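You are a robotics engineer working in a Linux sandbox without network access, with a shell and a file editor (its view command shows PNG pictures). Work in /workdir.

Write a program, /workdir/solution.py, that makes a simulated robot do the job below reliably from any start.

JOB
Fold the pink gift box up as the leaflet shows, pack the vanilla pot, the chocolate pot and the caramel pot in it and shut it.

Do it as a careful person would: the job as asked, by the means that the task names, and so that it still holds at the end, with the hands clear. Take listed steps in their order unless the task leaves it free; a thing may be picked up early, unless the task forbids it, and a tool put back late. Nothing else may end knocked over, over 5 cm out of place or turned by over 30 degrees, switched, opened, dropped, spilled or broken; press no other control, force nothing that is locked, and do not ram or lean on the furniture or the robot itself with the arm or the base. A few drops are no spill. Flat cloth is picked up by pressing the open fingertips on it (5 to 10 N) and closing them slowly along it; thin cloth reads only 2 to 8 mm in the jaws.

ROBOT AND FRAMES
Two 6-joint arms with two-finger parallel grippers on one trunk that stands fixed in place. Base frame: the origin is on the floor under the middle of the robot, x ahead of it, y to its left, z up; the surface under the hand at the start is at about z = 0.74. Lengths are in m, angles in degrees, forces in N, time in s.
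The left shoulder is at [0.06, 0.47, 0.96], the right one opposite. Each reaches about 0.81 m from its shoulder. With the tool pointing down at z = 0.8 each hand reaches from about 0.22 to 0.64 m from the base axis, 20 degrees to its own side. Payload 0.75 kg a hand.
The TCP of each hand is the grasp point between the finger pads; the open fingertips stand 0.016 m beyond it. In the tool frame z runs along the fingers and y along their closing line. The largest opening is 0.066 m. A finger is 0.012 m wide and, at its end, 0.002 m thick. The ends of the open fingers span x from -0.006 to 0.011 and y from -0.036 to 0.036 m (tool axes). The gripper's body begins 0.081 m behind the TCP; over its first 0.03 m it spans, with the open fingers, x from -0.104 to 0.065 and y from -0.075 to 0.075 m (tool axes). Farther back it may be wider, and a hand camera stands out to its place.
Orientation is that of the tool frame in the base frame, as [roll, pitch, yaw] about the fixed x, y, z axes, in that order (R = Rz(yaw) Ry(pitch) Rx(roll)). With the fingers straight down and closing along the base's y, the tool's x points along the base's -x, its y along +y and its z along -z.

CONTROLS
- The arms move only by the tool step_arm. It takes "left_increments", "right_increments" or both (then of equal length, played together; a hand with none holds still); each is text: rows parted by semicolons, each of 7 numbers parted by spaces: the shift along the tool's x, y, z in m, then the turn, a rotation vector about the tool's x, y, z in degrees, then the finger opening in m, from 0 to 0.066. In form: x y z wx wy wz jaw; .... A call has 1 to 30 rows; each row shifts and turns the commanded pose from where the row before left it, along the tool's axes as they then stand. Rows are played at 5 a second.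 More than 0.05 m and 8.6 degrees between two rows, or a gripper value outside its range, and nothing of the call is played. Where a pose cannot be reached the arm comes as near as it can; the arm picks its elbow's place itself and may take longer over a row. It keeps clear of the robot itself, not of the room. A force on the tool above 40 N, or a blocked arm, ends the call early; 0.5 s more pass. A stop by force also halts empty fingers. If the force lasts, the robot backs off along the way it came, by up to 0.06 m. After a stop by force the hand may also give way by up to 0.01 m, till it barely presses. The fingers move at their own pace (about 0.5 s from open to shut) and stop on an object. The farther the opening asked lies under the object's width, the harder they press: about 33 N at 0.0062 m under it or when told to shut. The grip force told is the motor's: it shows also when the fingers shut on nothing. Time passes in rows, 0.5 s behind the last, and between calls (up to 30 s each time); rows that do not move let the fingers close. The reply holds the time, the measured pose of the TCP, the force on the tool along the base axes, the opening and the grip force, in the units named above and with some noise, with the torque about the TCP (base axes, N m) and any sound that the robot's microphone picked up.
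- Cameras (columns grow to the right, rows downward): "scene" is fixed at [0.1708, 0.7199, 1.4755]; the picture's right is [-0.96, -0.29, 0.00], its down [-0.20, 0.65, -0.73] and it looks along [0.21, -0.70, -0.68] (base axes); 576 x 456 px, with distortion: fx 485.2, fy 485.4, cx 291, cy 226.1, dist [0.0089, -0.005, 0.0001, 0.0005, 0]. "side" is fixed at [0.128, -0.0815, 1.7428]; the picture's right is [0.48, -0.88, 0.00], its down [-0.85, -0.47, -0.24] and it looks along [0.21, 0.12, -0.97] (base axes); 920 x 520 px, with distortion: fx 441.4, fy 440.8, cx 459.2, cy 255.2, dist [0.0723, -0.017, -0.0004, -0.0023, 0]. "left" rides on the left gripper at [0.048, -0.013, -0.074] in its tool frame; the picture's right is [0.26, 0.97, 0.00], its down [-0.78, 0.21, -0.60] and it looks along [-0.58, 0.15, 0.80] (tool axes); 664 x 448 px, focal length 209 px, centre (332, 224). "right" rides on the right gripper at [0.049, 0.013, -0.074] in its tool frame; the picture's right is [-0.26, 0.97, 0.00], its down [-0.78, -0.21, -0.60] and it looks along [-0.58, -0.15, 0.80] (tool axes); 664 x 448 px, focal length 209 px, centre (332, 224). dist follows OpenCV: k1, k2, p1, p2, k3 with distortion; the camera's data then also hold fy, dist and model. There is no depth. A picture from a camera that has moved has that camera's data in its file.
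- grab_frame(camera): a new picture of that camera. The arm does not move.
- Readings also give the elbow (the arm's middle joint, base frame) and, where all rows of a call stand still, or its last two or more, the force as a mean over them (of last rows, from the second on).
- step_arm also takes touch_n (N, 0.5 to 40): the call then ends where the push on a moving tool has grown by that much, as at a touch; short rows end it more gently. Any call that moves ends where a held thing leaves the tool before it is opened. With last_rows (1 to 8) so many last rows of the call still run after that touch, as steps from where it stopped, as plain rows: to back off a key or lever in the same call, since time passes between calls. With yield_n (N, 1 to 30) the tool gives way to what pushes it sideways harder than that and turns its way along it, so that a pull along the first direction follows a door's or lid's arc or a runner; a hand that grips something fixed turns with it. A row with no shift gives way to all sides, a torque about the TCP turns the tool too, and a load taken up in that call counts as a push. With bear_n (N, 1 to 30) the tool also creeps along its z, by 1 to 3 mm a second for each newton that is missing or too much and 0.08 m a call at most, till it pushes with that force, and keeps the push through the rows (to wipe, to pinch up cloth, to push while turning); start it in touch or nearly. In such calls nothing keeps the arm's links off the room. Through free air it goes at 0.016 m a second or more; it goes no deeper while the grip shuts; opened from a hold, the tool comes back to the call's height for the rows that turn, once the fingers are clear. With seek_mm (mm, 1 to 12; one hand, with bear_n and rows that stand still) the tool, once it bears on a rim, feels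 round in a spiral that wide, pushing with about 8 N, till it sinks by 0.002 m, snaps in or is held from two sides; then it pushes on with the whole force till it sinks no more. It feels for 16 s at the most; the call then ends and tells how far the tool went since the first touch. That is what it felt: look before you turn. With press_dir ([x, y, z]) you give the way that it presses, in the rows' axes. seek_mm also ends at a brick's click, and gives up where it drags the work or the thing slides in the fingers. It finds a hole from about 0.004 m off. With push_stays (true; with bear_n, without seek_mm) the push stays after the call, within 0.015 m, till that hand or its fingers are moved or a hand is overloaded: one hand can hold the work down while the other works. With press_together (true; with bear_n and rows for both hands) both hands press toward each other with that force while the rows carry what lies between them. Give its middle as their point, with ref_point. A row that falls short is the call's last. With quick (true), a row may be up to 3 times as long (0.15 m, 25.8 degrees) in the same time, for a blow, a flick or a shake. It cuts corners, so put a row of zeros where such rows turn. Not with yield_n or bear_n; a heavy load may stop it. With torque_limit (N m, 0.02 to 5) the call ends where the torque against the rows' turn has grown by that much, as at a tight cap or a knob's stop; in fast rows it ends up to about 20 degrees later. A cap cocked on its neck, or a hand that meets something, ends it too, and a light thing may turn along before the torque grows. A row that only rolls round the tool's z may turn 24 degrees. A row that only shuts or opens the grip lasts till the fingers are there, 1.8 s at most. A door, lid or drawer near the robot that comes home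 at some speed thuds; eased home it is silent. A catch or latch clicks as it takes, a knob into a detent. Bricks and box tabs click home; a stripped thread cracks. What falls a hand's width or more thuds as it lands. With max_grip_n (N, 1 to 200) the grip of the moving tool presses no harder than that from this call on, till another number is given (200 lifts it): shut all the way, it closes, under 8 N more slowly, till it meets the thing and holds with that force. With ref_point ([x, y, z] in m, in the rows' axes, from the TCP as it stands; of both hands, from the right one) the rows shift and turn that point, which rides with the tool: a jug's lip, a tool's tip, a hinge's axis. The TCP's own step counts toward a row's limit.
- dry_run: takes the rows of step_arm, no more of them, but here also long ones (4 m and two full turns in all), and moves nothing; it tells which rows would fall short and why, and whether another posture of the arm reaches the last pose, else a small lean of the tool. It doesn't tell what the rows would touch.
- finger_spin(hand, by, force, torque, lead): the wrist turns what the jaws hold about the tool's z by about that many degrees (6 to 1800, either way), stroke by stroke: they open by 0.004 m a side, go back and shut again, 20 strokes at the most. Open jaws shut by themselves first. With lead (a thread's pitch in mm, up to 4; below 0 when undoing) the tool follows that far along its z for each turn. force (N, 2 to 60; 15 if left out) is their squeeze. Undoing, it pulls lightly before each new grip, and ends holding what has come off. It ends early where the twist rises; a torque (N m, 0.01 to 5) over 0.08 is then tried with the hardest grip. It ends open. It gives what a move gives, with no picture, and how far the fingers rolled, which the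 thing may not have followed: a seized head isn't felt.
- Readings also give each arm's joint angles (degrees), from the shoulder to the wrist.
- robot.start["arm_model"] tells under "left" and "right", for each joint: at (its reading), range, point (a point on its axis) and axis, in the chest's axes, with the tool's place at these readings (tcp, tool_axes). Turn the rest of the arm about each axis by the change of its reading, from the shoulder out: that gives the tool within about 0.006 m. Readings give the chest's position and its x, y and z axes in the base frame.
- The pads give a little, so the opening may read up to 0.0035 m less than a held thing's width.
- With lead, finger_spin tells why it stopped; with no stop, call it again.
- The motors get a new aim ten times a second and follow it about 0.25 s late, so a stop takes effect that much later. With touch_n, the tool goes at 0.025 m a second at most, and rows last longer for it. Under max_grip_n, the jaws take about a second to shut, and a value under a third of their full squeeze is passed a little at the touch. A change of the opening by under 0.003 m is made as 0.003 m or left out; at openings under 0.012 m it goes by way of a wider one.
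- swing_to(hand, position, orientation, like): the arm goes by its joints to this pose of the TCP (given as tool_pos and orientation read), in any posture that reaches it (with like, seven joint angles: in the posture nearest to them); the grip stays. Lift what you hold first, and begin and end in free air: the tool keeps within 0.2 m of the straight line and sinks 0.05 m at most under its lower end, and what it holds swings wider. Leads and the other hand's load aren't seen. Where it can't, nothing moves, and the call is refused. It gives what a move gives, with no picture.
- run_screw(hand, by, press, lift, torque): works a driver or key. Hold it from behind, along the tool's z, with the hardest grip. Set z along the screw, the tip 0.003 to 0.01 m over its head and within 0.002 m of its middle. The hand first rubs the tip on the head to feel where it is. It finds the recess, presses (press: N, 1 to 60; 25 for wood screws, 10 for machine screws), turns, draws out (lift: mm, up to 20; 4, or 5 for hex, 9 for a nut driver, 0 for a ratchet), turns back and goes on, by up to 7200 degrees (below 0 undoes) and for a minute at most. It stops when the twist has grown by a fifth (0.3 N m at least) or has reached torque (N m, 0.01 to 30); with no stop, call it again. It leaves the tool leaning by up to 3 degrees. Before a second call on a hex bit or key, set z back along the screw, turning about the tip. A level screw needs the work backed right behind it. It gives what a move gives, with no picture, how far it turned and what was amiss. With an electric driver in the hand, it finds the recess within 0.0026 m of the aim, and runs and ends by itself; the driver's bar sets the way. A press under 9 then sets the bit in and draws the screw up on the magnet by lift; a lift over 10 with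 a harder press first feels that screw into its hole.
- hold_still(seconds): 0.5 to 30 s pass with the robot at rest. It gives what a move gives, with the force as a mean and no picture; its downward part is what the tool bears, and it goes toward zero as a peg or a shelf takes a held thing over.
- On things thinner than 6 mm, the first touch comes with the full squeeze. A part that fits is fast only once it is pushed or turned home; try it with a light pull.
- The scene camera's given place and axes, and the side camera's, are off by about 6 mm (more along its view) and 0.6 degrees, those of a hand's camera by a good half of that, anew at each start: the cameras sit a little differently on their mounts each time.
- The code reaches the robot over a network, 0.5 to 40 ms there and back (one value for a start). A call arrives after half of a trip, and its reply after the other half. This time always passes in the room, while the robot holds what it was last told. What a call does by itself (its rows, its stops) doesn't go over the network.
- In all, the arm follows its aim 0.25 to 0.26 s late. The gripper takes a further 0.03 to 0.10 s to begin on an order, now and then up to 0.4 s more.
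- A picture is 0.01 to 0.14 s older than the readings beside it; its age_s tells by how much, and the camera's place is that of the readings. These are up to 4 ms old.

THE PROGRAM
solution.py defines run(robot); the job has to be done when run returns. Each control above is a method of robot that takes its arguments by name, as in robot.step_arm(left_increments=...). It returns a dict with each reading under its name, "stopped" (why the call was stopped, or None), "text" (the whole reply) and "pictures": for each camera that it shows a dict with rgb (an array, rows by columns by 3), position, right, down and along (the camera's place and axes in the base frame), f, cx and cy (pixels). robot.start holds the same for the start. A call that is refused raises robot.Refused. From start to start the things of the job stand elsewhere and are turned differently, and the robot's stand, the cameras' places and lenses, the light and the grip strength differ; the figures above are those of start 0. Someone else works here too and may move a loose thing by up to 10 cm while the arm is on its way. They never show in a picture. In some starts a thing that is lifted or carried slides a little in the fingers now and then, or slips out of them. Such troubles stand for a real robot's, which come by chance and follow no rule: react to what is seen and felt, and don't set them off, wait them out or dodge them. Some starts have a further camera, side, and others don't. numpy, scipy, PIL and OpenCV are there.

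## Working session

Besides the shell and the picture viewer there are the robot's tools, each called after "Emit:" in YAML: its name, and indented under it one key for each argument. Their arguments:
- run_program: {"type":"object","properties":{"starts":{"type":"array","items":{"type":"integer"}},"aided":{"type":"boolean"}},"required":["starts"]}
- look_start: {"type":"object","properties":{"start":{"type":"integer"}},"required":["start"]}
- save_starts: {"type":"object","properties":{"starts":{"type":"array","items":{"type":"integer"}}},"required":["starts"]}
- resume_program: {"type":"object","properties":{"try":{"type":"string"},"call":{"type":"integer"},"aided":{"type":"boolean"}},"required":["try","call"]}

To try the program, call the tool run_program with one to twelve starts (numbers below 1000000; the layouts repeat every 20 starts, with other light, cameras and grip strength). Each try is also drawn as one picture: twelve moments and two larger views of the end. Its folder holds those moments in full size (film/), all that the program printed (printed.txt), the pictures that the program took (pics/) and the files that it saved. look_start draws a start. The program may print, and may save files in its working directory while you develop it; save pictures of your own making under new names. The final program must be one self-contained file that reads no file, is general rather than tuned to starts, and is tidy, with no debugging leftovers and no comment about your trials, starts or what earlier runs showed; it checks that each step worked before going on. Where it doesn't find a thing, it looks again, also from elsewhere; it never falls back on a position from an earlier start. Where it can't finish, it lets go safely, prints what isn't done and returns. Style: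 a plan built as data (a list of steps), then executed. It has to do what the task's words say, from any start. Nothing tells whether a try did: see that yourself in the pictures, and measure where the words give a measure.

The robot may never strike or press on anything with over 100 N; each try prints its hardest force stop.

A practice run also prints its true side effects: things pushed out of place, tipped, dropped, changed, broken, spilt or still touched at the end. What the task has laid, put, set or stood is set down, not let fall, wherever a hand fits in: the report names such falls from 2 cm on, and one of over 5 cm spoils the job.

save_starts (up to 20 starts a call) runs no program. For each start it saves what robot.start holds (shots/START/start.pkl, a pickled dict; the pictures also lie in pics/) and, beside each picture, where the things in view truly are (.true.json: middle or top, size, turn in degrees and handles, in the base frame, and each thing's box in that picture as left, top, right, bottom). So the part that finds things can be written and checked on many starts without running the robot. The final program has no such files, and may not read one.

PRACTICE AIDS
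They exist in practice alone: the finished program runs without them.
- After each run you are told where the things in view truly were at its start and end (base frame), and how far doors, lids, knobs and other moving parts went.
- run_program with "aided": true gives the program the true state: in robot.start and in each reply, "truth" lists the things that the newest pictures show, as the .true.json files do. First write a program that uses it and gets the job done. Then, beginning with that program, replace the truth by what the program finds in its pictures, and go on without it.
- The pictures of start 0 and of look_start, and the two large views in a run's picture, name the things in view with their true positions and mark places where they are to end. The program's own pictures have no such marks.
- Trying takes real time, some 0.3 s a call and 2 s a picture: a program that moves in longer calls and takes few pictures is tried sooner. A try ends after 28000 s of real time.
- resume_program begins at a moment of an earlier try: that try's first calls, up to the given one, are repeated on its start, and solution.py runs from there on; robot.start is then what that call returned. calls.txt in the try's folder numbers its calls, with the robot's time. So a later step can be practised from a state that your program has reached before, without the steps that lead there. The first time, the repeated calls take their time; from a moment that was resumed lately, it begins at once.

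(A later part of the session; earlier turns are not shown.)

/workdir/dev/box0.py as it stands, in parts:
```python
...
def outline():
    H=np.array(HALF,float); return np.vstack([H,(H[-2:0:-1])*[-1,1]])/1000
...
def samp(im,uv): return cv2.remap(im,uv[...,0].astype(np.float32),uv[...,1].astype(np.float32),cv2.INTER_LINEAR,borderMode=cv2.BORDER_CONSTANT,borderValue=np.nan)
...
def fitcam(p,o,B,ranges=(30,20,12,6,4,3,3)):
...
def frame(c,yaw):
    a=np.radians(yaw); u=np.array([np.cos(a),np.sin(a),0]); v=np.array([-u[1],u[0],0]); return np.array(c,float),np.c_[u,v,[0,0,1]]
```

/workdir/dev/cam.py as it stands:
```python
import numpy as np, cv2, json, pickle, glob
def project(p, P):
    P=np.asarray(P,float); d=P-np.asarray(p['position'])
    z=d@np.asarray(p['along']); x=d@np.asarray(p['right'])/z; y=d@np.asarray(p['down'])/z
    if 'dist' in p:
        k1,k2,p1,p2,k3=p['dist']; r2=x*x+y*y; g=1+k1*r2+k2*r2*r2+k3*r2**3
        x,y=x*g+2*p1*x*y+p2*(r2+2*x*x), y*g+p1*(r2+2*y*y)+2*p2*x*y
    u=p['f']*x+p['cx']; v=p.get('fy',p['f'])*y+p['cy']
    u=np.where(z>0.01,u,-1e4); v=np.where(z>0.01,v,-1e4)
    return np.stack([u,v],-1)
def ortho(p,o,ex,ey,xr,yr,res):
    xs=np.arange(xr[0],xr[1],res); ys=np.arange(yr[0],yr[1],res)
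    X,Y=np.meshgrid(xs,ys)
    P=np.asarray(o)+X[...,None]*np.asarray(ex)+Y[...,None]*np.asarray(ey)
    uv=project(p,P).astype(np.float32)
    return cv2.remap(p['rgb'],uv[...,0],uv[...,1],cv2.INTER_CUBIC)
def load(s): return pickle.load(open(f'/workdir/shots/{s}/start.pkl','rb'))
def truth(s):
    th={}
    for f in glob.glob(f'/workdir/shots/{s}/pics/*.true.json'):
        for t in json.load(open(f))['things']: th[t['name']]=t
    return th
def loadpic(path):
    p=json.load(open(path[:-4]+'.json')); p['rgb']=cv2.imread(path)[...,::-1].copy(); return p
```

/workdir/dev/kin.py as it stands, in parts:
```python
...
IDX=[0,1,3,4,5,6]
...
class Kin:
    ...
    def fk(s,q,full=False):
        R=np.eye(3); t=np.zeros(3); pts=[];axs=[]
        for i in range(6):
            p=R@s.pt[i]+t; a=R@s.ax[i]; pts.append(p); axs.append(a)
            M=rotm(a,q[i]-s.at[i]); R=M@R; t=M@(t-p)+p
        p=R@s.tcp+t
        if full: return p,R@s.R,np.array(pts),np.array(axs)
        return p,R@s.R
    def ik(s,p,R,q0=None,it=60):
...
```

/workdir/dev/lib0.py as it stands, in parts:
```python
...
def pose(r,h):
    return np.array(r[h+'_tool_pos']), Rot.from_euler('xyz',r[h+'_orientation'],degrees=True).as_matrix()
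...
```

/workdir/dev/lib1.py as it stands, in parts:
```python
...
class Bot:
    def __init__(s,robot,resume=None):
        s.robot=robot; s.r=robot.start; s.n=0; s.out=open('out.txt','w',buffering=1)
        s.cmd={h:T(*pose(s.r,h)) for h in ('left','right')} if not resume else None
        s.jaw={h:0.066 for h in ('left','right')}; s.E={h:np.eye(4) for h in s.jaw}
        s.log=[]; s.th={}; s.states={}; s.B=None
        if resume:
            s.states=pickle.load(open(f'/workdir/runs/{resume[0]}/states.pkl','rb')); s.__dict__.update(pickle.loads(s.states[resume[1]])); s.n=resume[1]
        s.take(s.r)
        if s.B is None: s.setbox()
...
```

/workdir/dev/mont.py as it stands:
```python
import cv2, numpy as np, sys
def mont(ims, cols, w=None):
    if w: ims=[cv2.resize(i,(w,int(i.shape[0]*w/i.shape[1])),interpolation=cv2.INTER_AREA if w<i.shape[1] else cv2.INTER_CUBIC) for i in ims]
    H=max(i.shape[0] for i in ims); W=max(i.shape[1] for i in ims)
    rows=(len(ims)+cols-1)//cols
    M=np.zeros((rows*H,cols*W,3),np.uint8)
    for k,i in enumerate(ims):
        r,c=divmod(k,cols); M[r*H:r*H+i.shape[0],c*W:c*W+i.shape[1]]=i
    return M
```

```bash
cd /workdir/dev; cat > an2.py <<'E'
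import pickle,numpy as np,glob,sys
from kin import *
from lib0 import pose
np.set_printoptions(suppress=True,linewidth=220,precision=2)
m,data=pickle.load(open(sorted(glob.glob('../runs/*/data.pkl'))[-1],'rb'))
for h in('left',):
    K=Kin(m[h]); q0=None;qp=None
    for tag,cmd,r in data[:46]:
        qj=np.radians(np.array(r[h+'_joint angles'])[IDX])
        q,_=K.ik(*pose(r,h),qj); qc,e=K.ik(cmd[h][:3,3],cmd[h][:3,:3],q)
        if q0 is not None: print(tag[:3],'dcmd',np.degrees(qc-qp),'dq',np.degrees(q-q0),'err',np.degrees(qc-q),'%.2f'%np.degrees(abs(q-qj)).max())
        q0=q;qp=qc
E
python3 an2.py
```

```text
big dcmd [-37.76  15.61  18.05  26.26 -33.21 -30.8 ] dq [-37.57  15.18  18.63  26.57 -32.97 -30.55] err [-0.19  0.42 -0.59 -0.31 -0.24 -0.25] 0.07
sti dcmd [-0. -0.  0.  0. -0. -0.] dq [ 0.01  0.07 -0.05  0.1   0.01 -0.24] err [-0.2   0.35 -0.54 -0.41 -0.25 -0.01] 0.06
sti dcmd [-0. -0.  0.  0. -0. -0.] dq [-0.04 -0.    0.03  0.12 -0.04 -0.12] err [-0.16  0.36 -0.57 -0.54 -0.21  0.11] 0.10
sma dcmd [-0.12 -1.1   0.51 -0.29  1.15 -0.02] dq [-0.03  0.08 -0.1  -0.19  0.98  0.05] err [-0.25 -0.82  0.04 -0.64 -0.04  0.04] 0.12
sma dcmd [-0.3   0.    0.13  0.11  0.05 -0.  ] dq [-0.4  -0.05  0.07  0.12 -0.05 -0.08] err [-0.15 -0.77  0.1  -0.65  0.05  0.12] 0.07
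sma dcmd [ 0.26  1.71 -0.08  0.34 -1.42 -0.42] dq [ 0.    0.65  0.05  0.35 -0.99 -0.46] err [ 0.1   0.29 -0.03 -0.66 -0.38  0.16] 0.09
sma dcmd [ 0.24 -0.71  0.71  0.01 -0.3  -0.54] dq [ 0.24  0.03  0.22 -0.04 -0.17 -0.12] err [ 0.1  -0.44  0.45 -0.61 -0.51 -0.26] 0.05
sma dcmd [-0.05  0.03 -0.   -0.26 -0.05  0.05] dq [ 0.08 -0.01  0.21 -0.18 -0.38 -0.17] err [-0.02 -0.41  0.23 -0.69 -0.18 -0.04] 0.07
sma dcmd [-0.02  2.01  1.02  4.44 -1.89 -6.09] dq [ 0.06  0.99  1.08  3.87 -1.88 -5.81] err [-0.1   0.61  0.17 -0.12 -0.19 -0.32] 0.02
hol dcmd [-0.  0. -0.  0.  0. -0.] dq [-0.01  0.18  0.11  0.19 -0.1  -0.08] err [-0.09  0.43  0.06 -0.31 -0.09 -0.24] 0.07
hol dcmd [ 0. -0.  0. -0. -0.  0.] dq [ 0.06  0.02  0.14 -0.05 -0.14  0.02] err [-0.15  0.42 -0.08 -0.26  0.05 -0.26] 0.07
hol dcmd [-0.  0. -0. -0.  0.  0.] dq [-0.01  0.07  0.02  0.06  0.02 -0.05] err [-0.13  0.35 -0.1  -0.32  0.03 -0.21] 0.06
big dcmd [  4.68 -32.66  30.82  -6.45 -13.66 -82.36] dq [  4.44 -31.79  30.38  -6.1  -13.23 -82.64] err [ 0.11 -0.52  0.34 -0.68 -0.4   0.07] 0.07
sti dcmd [ 0. -0.  0. -0. -0.  0.] dq [ 0.08 -0.14  0.16 -0.01 -0.08 -0.11] err [ 0.02 -0.38  0.17 -0.67 -0.32  0.18] 0.16
sti dcmd [-0.  0.  0.  0. -0. -0.] dq [-0.01 -0.02  0.02  0.    0.   -0.02] err [ 0.04 -0.36  0.15 -0.67 -0.32  0.2 ] 0.14
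sma dcmd [-1.07  0.47 -0.29  1.36  0.33 -1.  ] dq [-0.88  0.09 -0.05  1.59 -0.02 -1.32] err [-0.15  0.03 -0.09 -0.91  0.03  0.51] 0.09
sma dcmd [ 0.04  0.52 -0.82 -0.97  0.5   1.73] dq [ 0.04  0.05 -0.1  -1.06  0.15  1.9 ] err [-0.15  0.5  -0.81 -0.82  0.37  0.34] 0.03
sma dcmd [-0.48 -1.18  1.02  0.36 -0.01 -0.62] dq [-0.51 -0.31  0.09  0.43  0.49 -1.03] err [-0.12 -0.37  0.12 -0.89 -0.12  0.76] 0.11
sma dcmd [-0.45  0.42  0.29  0.12 -0.41 -0.94] dq [-0.5  -0.02  0.4   0.23 -0.36 -1.03] err [-0.08  0.07  0.   -1.01 -0.16  0.85] 0.14
sma dcmd [ 0.11  0.26 -0.07  0.09  0.1  -0.3 ] dq [-0.01  0.01 -0.03  0.03  0.09 -0.22] err [ 0.04  0.32 -0.04 -0.95 -0.15  0.77] 0.07
sma dcmd [-1.83 -0.34 -1.45 -0.33  3.23 -0.74] dq [-1.46  0.06 -0.81 -0.73  2.85  0.24] err [-0.33 -0.08 -0.68 -0.56  0.22 -0.21] 0.10
big dcmd [  1.36  25.78 -27.81  -3.68   5.95  71.96] dq [  0.97  25.25 -27.91  -3.66   6.05  71.12] err [ 0.07  0.45 -0.58 -0.57  0.13  0.64] 0.10
sti dcmd [ 0.  0. -0. -0.  0.  0.] dq [ 0.02  0.05 -0.09 -0.01  0.03  0.03] err [ 0.05  0.4  -0.5  -0.56  0.1   0.6 ] 0.07
sti dcmd [ 0.  0. -0. -0.  0.  0.] dq [ 0.01  0.02 -0.03 -0.    0.01  0.02] err [ 0.04  0.38 -0.47 -0.56  0.09  0.59] 0.08
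sma dcmd [-0.33  0.07  0.39  0.83 -0.49 -1.01] dq [-0.06  0.2  -0.04  0.62  0.03 -0.68] err [-0.23  0.26 -0.04 -0.35 -0.43  0.26] 0.11
sma dcmd [ 0.25 -0.75 -0.07 -0.24  1.22  0.1 ] dq [ 0.01 -0.06  0.14  0.01  0.36  0.22] err [ 0.   -0.44 -0.25 -0.6   0.42  0.13] 0.08
sma dcmd [-0.12  0.02  0.11  0.13 -0.06 -0.21] dq [-0.01  0.02 -0.06 -0.01  0.14  0.04] err [-0.11 -0.43 -0.08 -0.46  0.22 -0.12] 0.08
sma dcmd [ 0.07  0.04  0.24 -0.18  0.02  0.41] dq [-0.03  0.02  0.    0.01  0.21 -0.08] err [-0.   -0.41  0.16 -0.65  0.04  0.37] 0.06
sma dcmd [-3.41  0.84  1.09  4.57 -1.87 -3.92] dq [-3.31  0.04  1.08  4.04 -1.51 -3.53] err [-0.11  0.39  0.17 -0.13 -0.32 -0.02] 0.10
sma dcmd [-0.1   0.05  0.03  0.18 -0.09 -0.42] dq [-0.07 -0.03  0.15  0.62 -0.11 -0.67] err [-0.13  0.47  0.04 -0.57 -0.3   0.23] 0.07
big dcmd [ 26.49 -11.61  19.07 -16.86  -6.3   60.24] dq [ 26.25 -10.64  18.79 -16.69  -6.94  60.02] err [ 0.11 -0.51  0.32 -0.74  0.34  0.46] 0.07
sti dcmd [-0.  0. -0.  0.  0. -0.] dq [ 0.01  0.01 -0.02 -0.09  0.1   0.09] err [ 0.1  -0.51  0.35 -0.65  0.24  0.37] 0.06
sti dcmd [ 0. -0.  0. -0. -0.  0.] dq [-0.   -0.02  0.03  0.   -0.01 -0.01] err [ 0.1  -0.49  0.32 -0.65  0.25  0.38] 0.06
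sma dcmd [-7.13  4.36 -4.93  0.72  4.43 -5.7 ] dq [-6.88  3.32 -3.95  0.38  4.2  -5.55] err [-0.15  0.54 -0.66 -0.31  0.48  0.23] 0.10
sma dcmd [-1.21  0.75 -1.79 -1.6   3.18  0.55] dq [-1.14  0.8  -1.91 -1.34  3.37  0.5 ] err [-0.23  0.49 -0.54 -0.57  0.28  0.28] 0.09
sma dcmd [-0.2   1.13 -1.58  0.02  0.84 -0.28] dq [-0.02  0.87 -1.26 -0.15  0.46  0.12] err [-0.4   0.75 -0.86 -0.41  0.65 -0.12] 0.07
sma dcmd [ 0.07 -0.63 -0.05  0.83  0.45 -0.49] dq [-0.14  0.07 -0.45  0.58  0.91 -0.45] err [-0.2   0.05 -0.45 -0.15  0.19 -0.15] 0.09
sma dcmd [-0.04 -0.01  0.07 -0.14  0.07  0.26] dq [ 0.01  0.01 -0.04 -0.    0.03  0.01] err [-0.25  0.03 -0.34 -0.28  0.22  0.09] 0.09
sma dcmd [ 0.1   0.11 -0.3  -0.06  0.41 -0.04] dq [-0.04  0.02 -0.27  0.01  0.68 -0.  ] err [-0.11  0.12 -0.37 -0.35 -0.04  0.06] 0.08
big dcmd [-11.98  -2.17   4.16  17.58   1.8  -83.32] dq [-11.94  -1.86   3.7   17.67   1.74 -83.53] err [-0.15 -0.18  0.08 -0.44  0.02  0.26] 0.07
sti dcmd [-0. -0.  0. -0. -0.  0.] dq [ 0.01 -0.01  0.02  0.   -0.01 -0.  ] err [-0.15 -0.17  0.06 -0.44  0.02  0.26] 0.06
sti dcmd [0. 0. 0. 0. 0. 0.] dq [0. 0. 0. 0. 0. 0.] err [-0.15 -0.17  0.06 -0.44  0.02  0.26] 0.06
sma dcmd [ 0.   -0.16 -0.1  -0.29  0.09  0.04] dq [-0.    0.05  0.03  0.    0.14  0.04] err [-0.15 -0.37 -0.07 -0.74 -0.02  0.26] 0.04
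sma dcmd [-3.04 -4.45  3.38  0.73  0.06 -2.78] dq [-3.08 -4.03  3.    0.49 -0.01 -2.82] err [-0.1  -0.79  0.3  -0.5   0.05  0.3 ] 0.13
sma dcmd [-0.14 -0.35  0.42 -0.49 -0.37  0.03] dq [-0.06 -0.41  0.31 -0.37 -0.01 -0.2 ] err [-0.18 -0.72  0.41 -0.63 -0.31  0.53] 0.12
```

```bash
cd /workdir/dev; cat > an2.py <<'E'
import pickle,numpy as np,glob,sys,cv2
from kin import *
from lib0 import pose
from mont import mont
np.set_printoptions(suppress=True,linewidth=220,precision=2)
m,data=pickle.load(open('../runs/007_start0/data.pkl','rb'))
ims=[]
for h in('left','right'):
    K=Kin(m[h]); q0=None;qp=None; A=[]
    for tag,cmd,r in data:
        qj=np.radians(np.array(r[h+'_joint angles'])[IDX])
        q,_=K.ik(*pose(r,h),qj); qc,e=K.ik(cmd[h][:3,3],cmd[h][:3,:3],q)
        if q0 is not None and tag in('small','big') and e<1e-4: A.append([np.degrees(qc-q0),np.degrees(qc-q),np.degrees(qc-qp)])
        q0=q;qp=qc
    A=np.array(A)
    for j in range(6):
        im=np.full((300,320,3),255,np.uint8); cv2.line(im,(160,0),(160,300),(200,200,200)); 
        for y in(-1,-.5,0,.5,1): cv2.line(im,(0,int(150-100*y)),(320,int(150-100*y)),(200,200,200))
        for x,y,d in A[:,:,j]: cv2.circle(im,(int(160+np.clip(x,-3.9,3.9)*40),int(150-100*y)),2,(0,0,255) if d>0 else (255,0,0),-1)
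        cv2.putText(im,f'{h} {j}',(5,15),0,.5,(0,0,0)); ims.append(im)
cv2.imwrite('t.png',mont(ims,6))
E
python3 an2.py
```

```text
(no output)
```

View /workdir/dev/t.png

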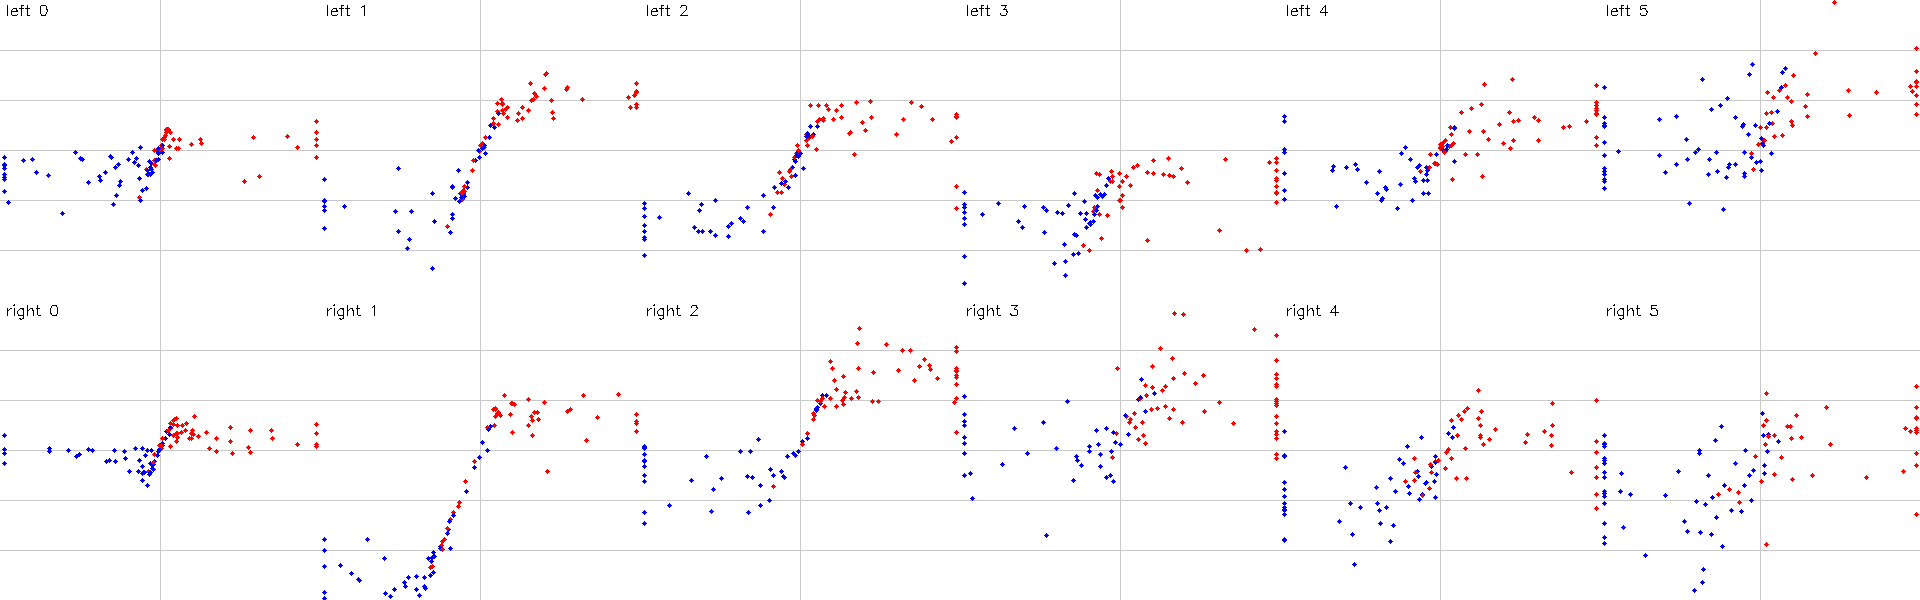

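```bash
cd /workdir/dev; cat > an3.py <<'E'
from cam import *
from lib0 import *
from box0 import *
from kin import *
from scipy.optimize import least_squares
np.set_printoptions(suppress=True,linewidth=200,precision=2)
def grav(K,q):
    p,R,pts,axs=K.fk(q,True)
    # point masses: (position, mass, first joint index that does not carry it)
    ms=[((pts[1]+pts[2])*.5+.15*(pts[2]-pts[1]),.9,2),((pts[2]+pts[3])/2,.32,3),((pts[3]+pts[4])/2,.41,4),((pts[4]+pts[5])/2,.12,5),(p+R@[-.02,0,-.105],.95,6)]
    return np.array([sum(m*np.cross(c-pts[j],[0,0,-9.81])@axs[j] for c,m,k in ms if j<k) for j in range(6)])
for run,s in (('004_start0',0),('004_start5',5)):
    L=pickle.load(open(f'../runs/{run}/log.pkl','rb'))
    th=truth(s); b=th['pink gift box']; c=np.array(b['centre']); v=np.array(th['pink gift box lid']['centre'])-c
    o,B=frame(c+[0,0,.001],np.degrees(np.arctan2(v[1],v[0]))-90)
    for h in('left','right'):
        K=Kin(load(s)['arm_model'][h]); dat=[]
        for l in L:
            if l[0]!=h: continue
            x,n,res=fitcam(l[2],o,B)
            if n<160 and h=='left': continue
            q,_=K.ik(*pose(l[1],h),np.radians(np.array(l[1][h+'_joint angles'])[IDX])); p,R,pts,axs=K.fk(q,True); C=l[2]['position']
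            J=np.vstack([np.cross(axs,C-pts).T,axs.T]); M=np.zeros((6,6)); M[:3,:3]=R; M[3:,3:]=R
            dat.append((x,J,M,grav(K,q)))
        w=1/np.r_[[.0007]*3,[.003]*3]
        for name in('off','sag','lash'):
            A=[];y=[]
            for x,J,M,g in dat:
                a=[J*.03,M*np.r_[[.004]*3,[.007]*3],np.r_[np.eye(3)[:,:2],np.zeros((3,2))]*.0005]
                if name!='off': a.append(J*g*.01)
                if name=='lash': a.append(J*np.tanh(g/.03)*.01)
                A.append(np.hstack(a)*w[:,None]); y.append(x*w)
            A=np.vstack(A);y=np.concatenate(y); t=np.linalg.solve(A.T@A+np.eye(A.shape[1]),A.T@y); r=(y-A@t).reshape(-1,6)/w
            print(s,h,name,'rms mm',r[:,:3].std(0)*1000,'deg',np.degrees(r[:,3:].std(0)),'off',np.degrees(t[:6]*.03),'mount',t[6:9]*4,np.degrees(t[9:12]*.007),np.degrees(t[14:]*.01))
        if s==5 and h=='left':
            for d,rr in zip(dat,r): print(d[3],rr[:3]*1000,np.degrees(rr[3:]))
E
python3 an3.py
```

```text
0 left off rms mm [1.   1.32 0.63] deg [0.15 0.15 0.15] off [ 1.1  -0.38  0.53 -1.88 -1.84  1.24] mount [ 1.04 -2.01 -5.05] [-0.11  0.11 -0.05] []
0 left sag rms mm [0.99 1.31 0.6 ] deg [0.14 0.16 0.14] off [ 1.09 -0.53  0.18 -1.87 -1.87  1.23] mount [ 1.08 -2.11 -5.14] [-0.1   0.1  -0.05] [ 0.    0.02  0.11 -0.09 -0.15  0.01]
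0 left lash rms mm [0.97 1.26 0.6 ] deg [0.15 0.17 0.13] off [ 1.08 -0.47  0.16 -1.86 -1.87  1.21] mount [ 1.09 -2.15 -5.14] [-0.1   0.09 -0.05] [ 0.    0.01  0.11 -0.52  0.01  0.01  0.   -0.05  0.02  0.1  -0.04  0.21]
0 right off rms mm [0.66 0.71 0.52] deg [0.2  0.07 0.2 ] off [-0.51  0.46 -1.24  0.5   2.44  1.61] mount [-6.26 -2.19  4.27] [ 0.19 -0.27  0.08] []
0 right sag rms mm [0.58 0.7  0.41] deg [0.16 0.04 0.19] off [-0.56  0.73 -1.01  0.53  2.24  1.52] mount [-6.11 -2.21  4.59] [ 0.23 -0.27  0.08] [ 0.   -0.03 -0.05 -0.2   0.74  0.54]
0 right lash rms mm [0.57 0.7  0.4 ] deg [0.16 0.07 0.17] off [-0.55  0.73 -0.95  0.48  2.03  1.47] mount [-6.11 -2.23  4.47] [ 0.21 -0.26  0.08] [ 0.   -0.03 -0.05 -0.1   0.72  0.19  0.    0.08 -0.11 -0.02  0.23  0.22]
5 left off rms mm [0.95 1.15 0.41] deg [0.1  0.11 0.07] off [ 0.13 -0.29  0.22  0.53 -1.45  2.38] mount [-3.37  3.44  0.42] [ 0.33 -0.1  -0.17] []
5 left sag rms mm [0.92 1.13 0.3 ] deg [0.12 0.12 0.08] off [ 0.12 -0.43 -0.2   0.55 -1.47  2.35] mount [-3.38  3.31  0.32] [ 0.34 -0.14 -0.17] [ 0.    0.01  0.13  0.13 -0.18 -0.  ]
5 left lash rms mm [0.92 1.12 0.3 ] deg [0.13 0.12 0.08] off [ 0.11 -0.38 -0.18  0.55 -1.48  2.35] mount [-3.36  3.31  0.29] [ 0.33 -0.14 -0.17] [ 0.    0.01  0.13  0.05  0.06 -0.    0.   -0.04 -0.02  0.01 -0.05 -0.09]
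[ 0.    9.09  4.1  -0.14 -0.16  0.  ] [ 0.39  0.05 -0.26] [-0.02 -0.07  0.02]
[ 0.   10.46  4.23 -0.13 -0.19  0.  ] [-1.64  1.29 -0.19] [-0.08 -0.31  0.07]
[ 0.    8.31  3.76 -0.14 -0.19 -0.  ] [ 1.03 -0.47  0.39] [ 0.05  0.08 -0.04]
[ 0.    6.92  3.29 -0.11 -0.22  0.  ] [1.45 1.32 0.06] [-0.2   0.27  0.02]
[ 0.    8.7   3.86 -0.07 -0.13  0.  ] [ 0.11  1.49 -0.19] [-0.17  0.05  0.04]
[ 0.   10.82  4.3  -0.08 -0.13  0.  ] [-1.31  2.49 -0.32] [-0.24 -0.07  0.19]
[ 0.    7.98  3.61  0.11  0.11 -0.  ] [-0.64 -0.73 -0.16] [ 0.14 -0.09 -0.03]
[ 0.    8.02  3.67  0.01  0.17 -0.  ] [-1.28 -1.56  0.54] [ 0.2  -0.09  0.18]
[ 0.    7.97  3.63 -0.09  0.13  0.  ] [-1.01 -1.08  0.01] [ 0.11 -0.1   0.02]
[ 0.    6.97  3.24 -0.32 -0.05  0.  ] [-1.23 -0.48 -0.36] [ 0.06 -0.12  0.03]
[ 0.    7.82  3.46  0.14 -0.02 -0.  ] [ 0.5  -0.12 -0.4 ] [-0.01  0.02  0.05]
[ 0.    7.35  3.42  0.3   0.09 -0.  ] [-0.99 -0.84  0.23] [ 0.03 -0.01 -0.11]
[0.   7.85 3.64 0.11 0.13 0.  ] [-0.27 -0.43 -0.18] [ 0.08 -0.06 -0.05]
[0.   4.75 4.29 0.06 0.17 0.  ] [-0.03  0.6   0.47] [ 0.03 -0.08 -0.01]
5 right off rms mm [0.28 0.55 0.55] deg [0.08 0.12 0.07] off [-0.75  0.15 -0.57  1.5   1.59 -0.53] mount [-0.06  1.97  1.57] [ 0.13 -0.09 -0.04] []
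5 right sag rms mm [0.33 0.53 0.4 ] deg [0.07 0.1  0.07] off [-0.78  0.85 -0.26  1.5   1.45 -0.58] mount [0.12 1.91 1.44] [ 0.15 -0.07 -0.04] [ 0.   -0.06 -0.08 -0.25  0.44  0.28]
5 right lash rms mm [0.36 0.55 0.39] deg [0.08 0.08 0.06] off [-0.77  0.79 -0.24  1.47  1.3  -0.61] mount [0.15 1.89 1.34] [ 0.14 -0.06 -0.05] [ 0.   -0.06 -0.08 -0.09  0.43  0.08  0.    0.09 -0.03 -0.05  0.15  0.11]
```

```bash
cd /workdir/dev; cat > fing.py <<'E'
from cam import *
from lib0 import *
from box0 import samp
from scipy.optimize import least_squares
np.set_printoptions(suppress=True,linewidth=200,precision=2)
# vertices for +y finger (y relative to jaw/2): tip near, tip far, far edge end, outer edge end, hole tip, hole kink, hole base, tip near outer
V0=np.array([[8.3,0,16.3],[-1.7,0,15.8],[-26.6,7.5,-50.5],[20,22,-38],[2.2,1.9,-2],[10.7,5.8,-42.7],[-17.3,7.6,-54.8],[8.3,.7,16.3]])
LINES=[(1,2,.05,.9),(0,1,.2,.8),(7,3,.05,.6)]
def pts(V,side,jaw):
    P=[];Tn=[]
    for a,b,s0,s1 in LINES:
        for s in np.linspace(s0,s1,12 if a!=0 else 4): P.append(V[a]+s*(V[b]-V[a])); Tn.append(V[b]-V[a])
    P=(np.array(P)+[0,jaw*500,0])*[1,side,1]/1000; return P,np.array(Tn)*[1,side,1]/1000
def cam(p,m):
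    R=Rot.from_rotvec(m[3:]).as_matrix(); q=dict(p); q['position']=p['position']+m[:3]
    for k in('right','down','along'): q[k]=R@p[k]
    return q
def meas(c,V,m,jaw,rg):
    P,Tn=[np.vstack(a) for a in zip(pts(V,1,jaw),pts(V,-1,jaw))]; q=cam(c,m); uv=project(q,P); t=project(q,P+Tn*.01)-uv; t/=np.linalg.norm(t,axis=1)[:,None]; n=np.c_[t[:,1],-t[:,0]]
    ins=project(q,np.array([[2,s*(jaw*500+4),-8] for s in(1,-1) for _ in range(len(P)//2)])/1000); n*=np.sign(((uv-ins)*n).sum(1))[:,None]
    s=np.arange(-rg-2,rg+2.01,.5); pr=samp(c['lum'],uv[:,None]+s[None,:,None]*n[:,None]); g=np.nan_to_num(pr[:,4:]-pr[:,:-4]); sc=s[2:-2]
    k=np.clip(g.argmax(1),3,g.shape[1]-4); i=np.arange(len(k)); ok=g[i,k]>25
    W=np.stack([np.maximum(g[i,k+j]-0.5*g[i,k],0) for j in range(-3,4)],1); d=(W*np.stack([sc[k+j] for j in range(-3,4)],1)).sum(1)/(W.sum(1)+1e-9)
    return uv+d[:,None]*n,ok
def res(c,V,m,jaw,M,ok):
    P,Tn=[np.vstack(a) for a in zip(pts(V,1,jaw),pts(V,-1,jaw))]; q=cam(c,m); uv=project(q,P); t=project(q,P+Tn*.01)-uv; t/=np.linalg.norm(t,axis=1)[:,None]
    return ((M-uv)*np.c_[t[:,1],-t[:,0]]).sum(1)*ok
C=[]
def add(c,r,h,key):
    p,R=pose(r,h); q=dict(c); q['position']=R.T@(c['position']-p)
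    for k in('right','down','along'): q[k]=R.T@c[k]
    q['lum']=cv2.GaussianBlur(c['rgb'][...,0].astype(np.float32),(0,0),.6); C.append((q,r[h+'_gripper_width'],key))
for s in range(20):
    d=load(s)
    for k,h in enumerate(('left','right')): add(d['pictures'][h],d,h,2*s+k)
for l in pickle.load(open('../runs/003_start0/log.pkl','rb'))[2:5]: add(l[2],l[1],l[0],0)
print([ (c[0]['position']*1000).round(1) for c in C[:8]], {c[0]['f'] for c in C})
sig=np.r_[[.003]*3,[.004]*3]; m=np.zeros((40,6)); V=V0.copy()
for it,rg in enumerate((16,8,4,3,3)):
    Ms=[meas(c,V,m[k],j,rg) for c,j,k in C]
    def f(x):
        Vv=V0+x[240:].reshape(-1,3); mm=x[:240].reshape(40,6)*sig
        return np.concatenate([res(c,Vv,mm[k],j,*M)/max(.5,rg/6) for (c,j,k),M in zip(C,Ms)]+[x[:240]*.5,(x[240:].reshape(-1,3)/np.array([[1,.2,.3],[1,.2,.3]]+[[3,3,.2]]*5+[[1,1,.3]])).ravel()])
    n0=len(Ms[0][1]); S=np.zeros((len(C)*n0+264,264),bool)
    for i,(c,j,k) in enumerate(C): S[i*n0:(i+1)*n0,6*k:6*k+6]=1; S[i*n0:(i+1)*n0,240:]=1
    S[len(C)*n0:]=np.eye(264)
    r=least_squares(f,np.r_[(m/sig).ravel(),(V-V0).ravel()],jac_sparsity=S,loss='soft_l1',max_nfev=15); m=r.x[:240].reshape(40,6)*sig; V=V0+r.x[240:].reshape(-1,3)
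    print(np.median(abs(r.fun[:len(C)*n0])),np.mean([M[1].mean() for M in Ms]))
print(V); print(m[[0,1,10,11],:3]*1000,m.std(0)*1000,m.mean(0)*1000)
print(np.median(np.abs(r.fun[:len(C)*n0].reshape(-1,n0)),0))
E
time python3 fing.py
```

```text
[array([ 49.2, -12.9, -73.6]), array([ 49.2,  12.9, -73.4]), array([ 48. , -13.2, -73.8]), array([ 48. ,  13.1, -73.5]), array([ 47.7, -12.5, -73.5]), array([ 48.1,  13.2, -73.8]), array([ 48.5, -13.8, -73.6]), array([ 48.2,  12.3, -73.5])] {209.4}
0.05539863144970904 0.9173588039867109
0.0622523149191765 0.9381229235880398
0.09713336411707738 0.9339700996677742
0.1264367233780175 0.9314784053156147
0.12827901350863358 0.9323089700996676
[[  8.29   0.2   16.13]
 [ -1.55   0.15  16.09]
 [-26.26   7.04 -50.5 ]
 [ 18.96  26.03 -38.  ]
 [  2.2    1.9   -2.  ]
 [ 10.7    5.8  -42.7 ]
 [-17.3    7.6  -54.8 ]
 [  7.89   3.06  16.33]]
[[ 1.27 -2.96 -6.83]
 [-6.72 -2.17  2.42]
 [-3.21  3.1  -0.67]
 [ 0.77  2.77  0.43]] [3.25 2.53 3.9  3.41 3.03 5.57] [ 0.38 -0.09 -1.33 -0.99 -0.02  0.02]
[0.15 0.14 0.14 0.13 0.14 0.12 0.15 0.12 0.12 0.11 0.09 0.08 0.14 0.14 0.11 0.19 0.15 0.14 0.09 0.17 0.14 0.15 0.13 0.15 0.14 0.16 0.12 0.1  0.12 0.17 0.14 0.16 0.15 0.11 0.19 0.12 0.09 0.13 0.12
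 0.14 0.15 0.14 0.15 0.1  0.17 0.11 0.17 0.07 0.11 0.09 0.07 0.09 0.09 0.1  0.08 0.06]
real	0m47.841s
user	0m46.760s
sys	0m1.252s
```

```bash
cd /workdir/dev; cat > an4.py <<'E'
import pickle,numpy as np
from kin import *
from lib0 import pose
np.set_printoptions(suppress=True,linewidth=220,precision=2)
m,data=pickle.load(open('../runs/007_start0/data.pkl','rb'))
def grav(K,q):
    p,R,pts,axs=K.fk(q,True)
    ms=[((pts[1]+pts[2])*.5+.15*(pts[2]-pts[1]),.9,2),((pts[2]+pts[3])/2,.32,3),((pts[3]+pts[4])/2,.41,4),((pts[4]+pts[5])/2,.12,5),(p+R@[-.02,0,-.105],.95,6)]
    return np.array([sum(m*np.cross(c-pts[j],[0,0,-9.81])@axs[j] for c,m,k in ms if j<k) for j in range(6)])
AA=[]
for h in('left','right'):
    K=Kin(m[h]); A=[]; q0=None
    for tag,cmd,r in data:
        qj=np.radians(np.array(r[h+'_joint angles'])[IDX])
        q,_=K.ik(*pose(r,h),qj); qc,e=K.ik(cmd[h][:3,3],cmd[h][:3,:3],q); p,R,pts,axs=K.fk(q,True)
        J=np.vstack([np.cross(axs,p-pts).T,axs.T]); tau=J.T@np.r_[r[h+'_wrist_force'],r[h+'_torque']]
        if q0 is not None and e<1e-4: A.append([qc-q,tau,grav(K,q),q-q0,q*0+(tag in('small','big'))])
        q0=q
    A=np.array(A); AA.append(A)
    for j in range(6):
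        X=np.c_[A[:,1,j],A[:,2,j],np.ones(len(A))]; c,*_=np.linalg.lstsq(X,A[:,0,j],rcond=None)
        print(h,j,'kp %.0f'%(1/c[0]),'deg per Nm grav %.3f const %.2f'%tuple(np.degrees(c[1:])),'res %.2f'%np.degrees((A[:,0,j]-X@c).std()),'grav',A[:,2,j].min().round(2),A[:,2,j].max().round(2))
A=np.vstack(AA)
for j in range(6):
    for sg in(-1,1):
        k=(sg*np.degrees(A[:,3,j])>.35)&(A[:,4,j]>0); X=np.c_[np.ones(k.sum()),A[k,2,j]]; y=np.degrees(A[k,0,j]); c,*_=np.linalg.lstsq(X,y,rcond=None); print(j,sg,k.sum(),c.round(3),(y-X@c).std().round(2),y.mean().round(2),y.std().round(2))
E
python3 an4.py
```

```text
left 0 kp -560 deg per Nm grav 0.000 const -0.10 res 0.20 grav 0.0 0.0
left 1 kp -466 deg per Nm grav 0.047 const -0.27 res 0.45 grav 3.64 9.25
left 2 kp -243 deg per Nm grav -0.020 const -0.07 res 0.16 grav 2.65 4.12
left 3 kp -545 deg per Nm grav -0.086 const -0.58 res 0.28 grav -0.41 0.04
left 4 kp 786 deg per Nm grav -0.079 const -0.00 res 0.26 grav -0.29 0.35
left 5 kp 122 deg per Nm grav 0.316 const 0.24 res 0.37 grav -0.01 0.1
right 0 kp -2262 deg per Nm grav 0.000 const 0.04 res 0.14 grav 0.0 0.0
right 1 kp -137 deg per Nm grav 0.214 const -2.13 res 0.58 grav 7.01 10.17
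right 2 kp -256 deg per Nm grav 0.198 const -0.57 res 0.21 grav 3.81 4.7
right 3 kp 543 deg per Nm grav 0.012 const 0.33 res 0.53 grav -0.36 -0.06
right 4 kp 442 deg per Nm grav -0.687 const 0.00 res 0.29 grav -0.05 0.6
right 5 kp 30 deg per Nm grav -0.312 const -0.21 res 0.56 grav -0.03 0.12
0 -1 57 [-0.16  0.  ] 0.16 -0.16 0.16
0 1 44 [0.09 0.  ] 0.12 0.09 0.12
1 -1 33 [ 0.53 -0.21] 0.16 -0.97 0.39
1 1 55 [ 0.78 -0.05] 0.15 0.42 0.17
2 -1 53 [-1.95  0.37] 0.23 -0.47 0.3
2 1 61 [-1.1   0.41] 0.26 0.51 0.33
3 -1 54 [-0.47 -0.71] 0.5 -0.33 0.5
3 1 74 [0.18 0.33] 0.71 0.11 0.71
4 -1 65 [-0.25 -0.53] 0.26 -0.34 0.29
4 1 64 [ 0.2  -0.41] 0.26 0.14 0.28
5 -1 88 [-0.2   0.38] 0.58 -0.18 0.58
5 1 51 [ 0.69 -6.8 ] 0.43 0.3 0.5
```

```bash
cd /workdir/dev; cat > c1_model.py <<'E'
import cv2
import numpy as np
from scipy.spatial.transform import Rotation

MM = 0.001
HANDS = ("left", "right")
TABLE_Z = 0.74
inv = np.linalg.inv


# ---------------------------------------------------------------- geometry

def unit(v):
    v = np.asarray(v, float)
    return v / (np.linalg.norm(v, axis=-1, keepdims=True) + 1e-12)


def turn(rotvec):
    return cv2.Rodrigues(np.asarray(rotvec, float))[0]


def turn_of(matrix):
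    return Rotation.from_matrix(matrix[:3, :3]).as_rotvec()


def frame(position=(0, 0, 0), axes=np.eye(3)):
    pose = np.eye(4)
    pose[:3, :3], pose[:3, 3] = axes, position
    return pose


def hinge(point, axis, angle):
    axes = turn(axis * angle)
    return frame(point - axes @ point, axes)


def apply(pose, points):
    return np.asarray(points) @ pose[:3, :3].T + pose[:3, 3]


def twists_of(pose):
    """Six rows (spin, velocity): shifts along the pose's axes, then turns about them."""
    axes = pose[:3, :3].T
    return np.block([[np.zeros((3, 3)), axes], [axes, np.cross(pose[:3, 3], axes)]])


def nudge(six):
    return frame(six[:3], turn(six[3:]))


def corners(x, y, z):
    return np.array([(a, b, c) for a in x for b in y for c in z], float)


# ---------------------------------------------------------------- the box
# Box frame: u to the right, v to the back, w up, from the table under the floor's middle.

CARD = 1.5 * MM


class Panel:
    def __init__(self, name, parent, outline, mirror=(1, 1)):
        """The outline (mm, on the flat blank) begins with the crease to the parent."""
        self.name, self.parent = name, parent
        flat = np.array(outline, float) * mirror * MM
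        self.outline = np.c_[flat, np.full(len(flat), CARD / 2)]
        self.middle = self.outline.mean(0)
        along = unit(np.roll(self.outline, -1, 0) - self.outline)
        outward = np.cross(along, (0, 0, 1))
        self.outward = outward * np.sign(((self.outline - self.middle) * outward).sum(1))[:, None]
        self.pivot, self.axis = self.outline[0], np.cross(-self.outward[0], (0, 0, 1))


def make_panels():
    wall = [(-103.5, 51), (103.5, 51), (103.5, 106.8), (-103.5, 106.8)]
    ear = [(103.5, 53.8), (103.5, 105), (126, 104.7), (151, 90.3), (151, 56.5), (148.5, 54)]
    wing = [(97.5, 202), (97.5, 108), (110, 112), (124, 121.5), (136.5, 136), (146.8, 153), (146.8, 185)]
    tuck = [(94.2, 206), (94.2, 238), (91.5, 247), (85, 254), (76, 257)]
    panels = [
        Panel("floor", None, [(-105.8, -51), (105.8, -51), (105.8, 51), (-105.8, 51)]),
        Panel("front", "floor", wall, (1, -1)),
        Panel("back", "floor", wall),
        Panel("lid", "back", [(-97.5, 106.8), (97.5, 106.8), (97.5, 206), (-97.5, 206)]),
        Panel("tuck", "lid", [(-94.2, 206)] + tuck + [(-u, v) for u, v in tuck[:0:-1]]),
    ]
    for side, s in zip(HANDS, (-1, 1)):
        panels += [
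            Panel(side + " front ear", "front", ear, (s, -1)),
            Panel(side + " back ear", "back", ear, (s, 1)),
            Panel(side + " outer", "floor", [(105.8, -51.5), (105.8, 51.5), (161.7, 51.5), (161.7, -51.5)], (s, 1)),
            Panel(side + " top", side + " outer", [(161.7, -49), (161.7, 49), (166.7, 49), (166.7, -49)], (s, 1)),
            Panel(side + " inner", side + " top", [(166.7, -49), (166.7, 49), (221, 46), (221, -46)], (s, 1)),
            Panel(side + " wing", "lid", wing, (s, 1)),
        ]
    return panels


PANELS = make_panels()
INDEX = {p.name: i for i, p in enumerate(PANELS)}


def make_carries():
    """carries[i, j]: folding panel i takes panel j along."""
    carries = np.eye(len(PANELS), dtype=bool)
    for j, panel in enumerate(PANELS[1:], 1):
        carries[:, j] |= carries[:, INDEX[panel.parent]]
    return carries


CARRIES = make_carries()


def panel_poses(base, angles):
    poses = [base]
    for panel, angle in zip(PANELS[1:], angles):
        poses.append(poses[INDEX[panel.parent]] @ hinge(panel.pivot, panel.axis, angle))
    return np.array(poses)


def make_rims(spacing=4 * MM):
    """Points along all panel borders: place, outward way, panel, and the panel joined there (or -1)."""
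    rims = []
    for i, panel in enumerate(PANELS):
        for k, (a, b) in enumerate(zip(panel.outline, np.roll(panel.outline, -1, 0))):
            count = int(np.linalg.norm(b - a) / spacing)
            for share in (np.arange(count) + 0.5) / max(count, 1):
                point = a + share * (b - a)
                probe = point + panel.outward[k] * 0.5 * MM
                joined = [j for j, other in enumerate(PANELS)
                          if j != i and (((probe - other.outline) * other.outward).sum(1) < 0).all()]
                thumb_notch = panel.name == "front" and k == 2 and abs(point[0]) < 11 * MM
                tab = panel.name.endswith("inner") and k == 2 and abs(point[1]) < 10 * MM
                if not (thumb_notch or tab):
                    rims.append((point, panel.outward[k], i, joined[0] if joined else -1))
    return [np.array(column) for column in zip(*rims)]


RIM_POINT, RIM_OUT, RIM_PANEL, RIM_JOINED = make_rims()


def ray_hits(poses, eye, points):
    """For each panel and point: where the ray from the eye meets the panel (1 at the point), else inf."""
    hits = np.full((len(PANELS), len(points)), np.inf)
    for i, (panel, pose) in enumerate(zip(PANELS, poses)):
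        back = inv(pose)
        start = apply(back, eye)
        way = apply(back, points) - start
        reach = (CARD / 2 - start[2]) / (way[:, 2] + 1e-12)
        met = start + reach[:, None] * way
        inside = (met @ panel.outward.T <= (panel.outline * panel.outward).sum(1)).all(1) & (reach > 0)
        hits[i, inside] = reach[inside]
    return hits


# ---------------------------------------------------------------- the robot

TIP = frame(np.array([3.3, 0, 17.5]) * MM)
FINGER = np.array([(8.3, 0, 17.5), (-1.6, 0, 17.5), (8.3, 2.5, 17.5), (-1.6, 2.5, 17.5), (20, 26.5, -38),
                   (-22, 26.5, -38), (-27, 7, -50), (-27, 27, -50), (25, 7.5, -54), (25, 27, -54)]) * MM
CARRIAGE = corners((-20, 20), (7.5, 28), (-54, -71)) * MM
BODY = [corners((-30, 28), (-75, 75), (-81, -105)) * MM, corners((-104, -55), (-22, 22), (-85, -140)) * MM,
        corners((-60, 30), (-28, 28), (-100, -190)) * MM, corners((30, 65), (-26, 26), (-66, -98)) * MM]
FINGER_EDGES = np.array([[(-2.8, 0.5, 14.2), (-23.8, 6.4, -42.4)], [(6.3, 0.2, 17.5), (0.4, 0.2, 17.5)],
                         [(8.4, 4.2, 15.0), (14.5, 16.8, -14.9)]]) * MM


class Chain:
    """The six moving joints of one arm."""
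    JOINTS = [0, 1, 3, 4, 5, 6]

    def __init__(self, model, chest):
        self.rest = np.radians(model["at"])[self.JOINTS]
        self.limits = np.radians(model["range"])[self.JOINTS]
        self.points = apply(chest, np.array(model["point"])[self.JOINTS])
        self.axes = unit(np.array(model["axis"])[self.JOINTS]) @ chest[:3, :3].T
        self.tool = chest @ frame(model["tcp"], Rotation.from_matrix(np.transpose(model["tool_axes"])).as_matrix())

    def forward(self, joints):
        """Tool pose, and a point and the axis of each joint."""
        pose, points, axes = np.eye(4), [], []
        for point, axis, angle in zip(self.points, self.axes, joints - self.rest):
            points.append(apply(pose, point))
            axes.append(pose[:3, :3] @ axis)
            pose = pose @ hinge(point, axis, angle)
        return pose @ self.tool, np.array(points), np.array(axes)

    def solve(self, goal, joints):
        """Joint angles near the given ones for a tool pose, and by how much they miss it (m)."""
        joints = np.array(joints, float)
        for _ in range(50):
            pose, points, axes = self.forward(joints)
            miss = np.r_[goal[:3, 3] - pose[:3, 3], 0.2 * turn_of(goal[:3, :3] @ pose[:3, :3].T)]
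            if np.linalg.norm(miss) < 2e-5:
                break
            jacobian = np.vstack([np.cross(axes, pose[:3, 3] - points).T, 0.2 * axes.T])
            step = jacobian.T @ np.linalg.solve(jacobian @ jacobian.T + 2e-5 * np.eye(6), miss)
            joints = np.clip(joints + step * min(1, 0.25 / np.abs(step).max()), *self.limits.T)
        return joints, np.linalg.norm(miss)
E
cat > c2_vision.py <<'E'
from c1_model import *


# ---------------------------------------------------------------- seeing

class Picture:
    """One camera picture, with the arms' state at that moment."""

    def __init__(self, camera, data, joints, jaws):
        self.camera, self.rgb, self.joints, self.jaws = camera, data["rgb"], joints, jaws
        axes = Rotation.from_matrix(np.c_[data["right"], data["down"], data["along"]]).as_matrix()
        self.told = frame(data["position"], axes)
        self.focal = np.array([data["f"], data.get("fy", data["f"])])
        self.centre = np.array([data["cx"], data["cy"]]) - 0.5
        self.lens = data.get("dist", np.zeros(5))
        self.size = np.array(self.rgb.shape[1::-1])
        red, green, blue = cv2.split(np.log(cv2.GaussianBlur(self.rgb.astype(np.float32), (0, 0), 0.7) + 8))
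        self.light = (red + green + blue) / 3
        self.hue = cv2.merge([red - green, blue - green])
        self.pink = self.pinkness()

    def pinkness(self):
        """0 to 1 for each pixel, scaled to the card's colour in this picture."""
        magenta, blue = self.hue.sum(2), self.hue[..., 1]
        sure = (magenta > 0.25) & (blue > 0.03) & (self.hue[..., 0] > 0.1) & (self.light > 4.2)
        level = np.median(magenta[sure]) if sure.sum() > 200 else 0.45
        return np.clip((magenta + 0.1) / (0.85 * level + 0.1), 0, 1).astype(np.float32)

    def project(self, pose, points):
        local = apply(inv(pose), points)
        depth = local[..., 2]
        x, y = np.moveaxis(np.clip(local[..., :2] / np.maximum(depth, 1e-3)[..., None], -30, 30), -1, 0)
        k1, k2, p1, p2, _ = self.lens
        r2 = np.minimum(x * x + y * y, 2.5)
        gain = 1 + k1 * r2 + k2 * r2 * r2
        bent = np.stack([x * gain + 2 * p1 * x * y + p2 * (r2 + 2 * x * x),
                         y * gain + 2 * p2 * x * y + p1 * (r2 + 2 * y * y)], -1)
        return bent * self.focal + self.centre, depth

    def ray(self, pose, pixels):
        matrix = np.array([[self.focal[0], 0, self.centre[0]], [0, self.focal[1], self.centre[1]], [0, 0, 1]])
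        flat = cv2.undistortPoints(np.array(pixels, float).reshape(-1, 1, 2), matrix, np.array(self.lens, float))
        return np.c_[flat[:, 0], np.ones(len(flat))] @ pose[:3, :3].T

    def fill(self, mask, pose, points, value=1):
        """Paint the convex hull of the points, cut off in front of the lens."""
        depth = apply(inv(pose), points)[:, 2] - 0.008
        ahead, behind = depth > 0, depth <= 0
        if ahead.any():
            share = depth[ahead][:, None] / (depth[ahead][:, None] - depth[behind])
            cuts = points[ahead][:, None] + share[..., None] * (points[behind] - points[ahead][:, None])
            pixels = self.project(pose, np.vstack([points[ahead], cuts.reshape(-1, 3)]))[0]
            cv2.fillConvexPoly(mask, cv2.convexHull(np.round(pixels).astype(np.int32)), value)


def sample(image, pixels, outside=0.0):
    pixels = np.asarray(pixels, np.float32)
    shape = pixels.shape[:-1]
    pixels = pixels.reshape(shape[0], -1, 2)
    values = cv2.remap(image, pixels, None, cv2.INTER_LINEAR, borderMode=cv2.BORDER_CONSTANT, borderValue=outside)
    return values.reshape(shape + image.shape[2:])


def strongest(score, offsets, window):
    """Sub-pixel place and height of the best peak in each row, near ones preferred."""
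    rows = np.arange(len(score))[:, None]
    near = np.exp(-0.5 * (offsets / (0.7 * window[:, None])) ** 2) * (np.abs(offsets) <= window[:, None])
    best = (score * near).argmax(1)[:, None]
    around = np.clip(best + np.arange(-3, 4), 0, len(offsets) - 1)
    peak = score[rows, around].max(1)
    weight = np.maximum(score[rows, around] - 0.5 * peak[:, None], 0) + 1e-9
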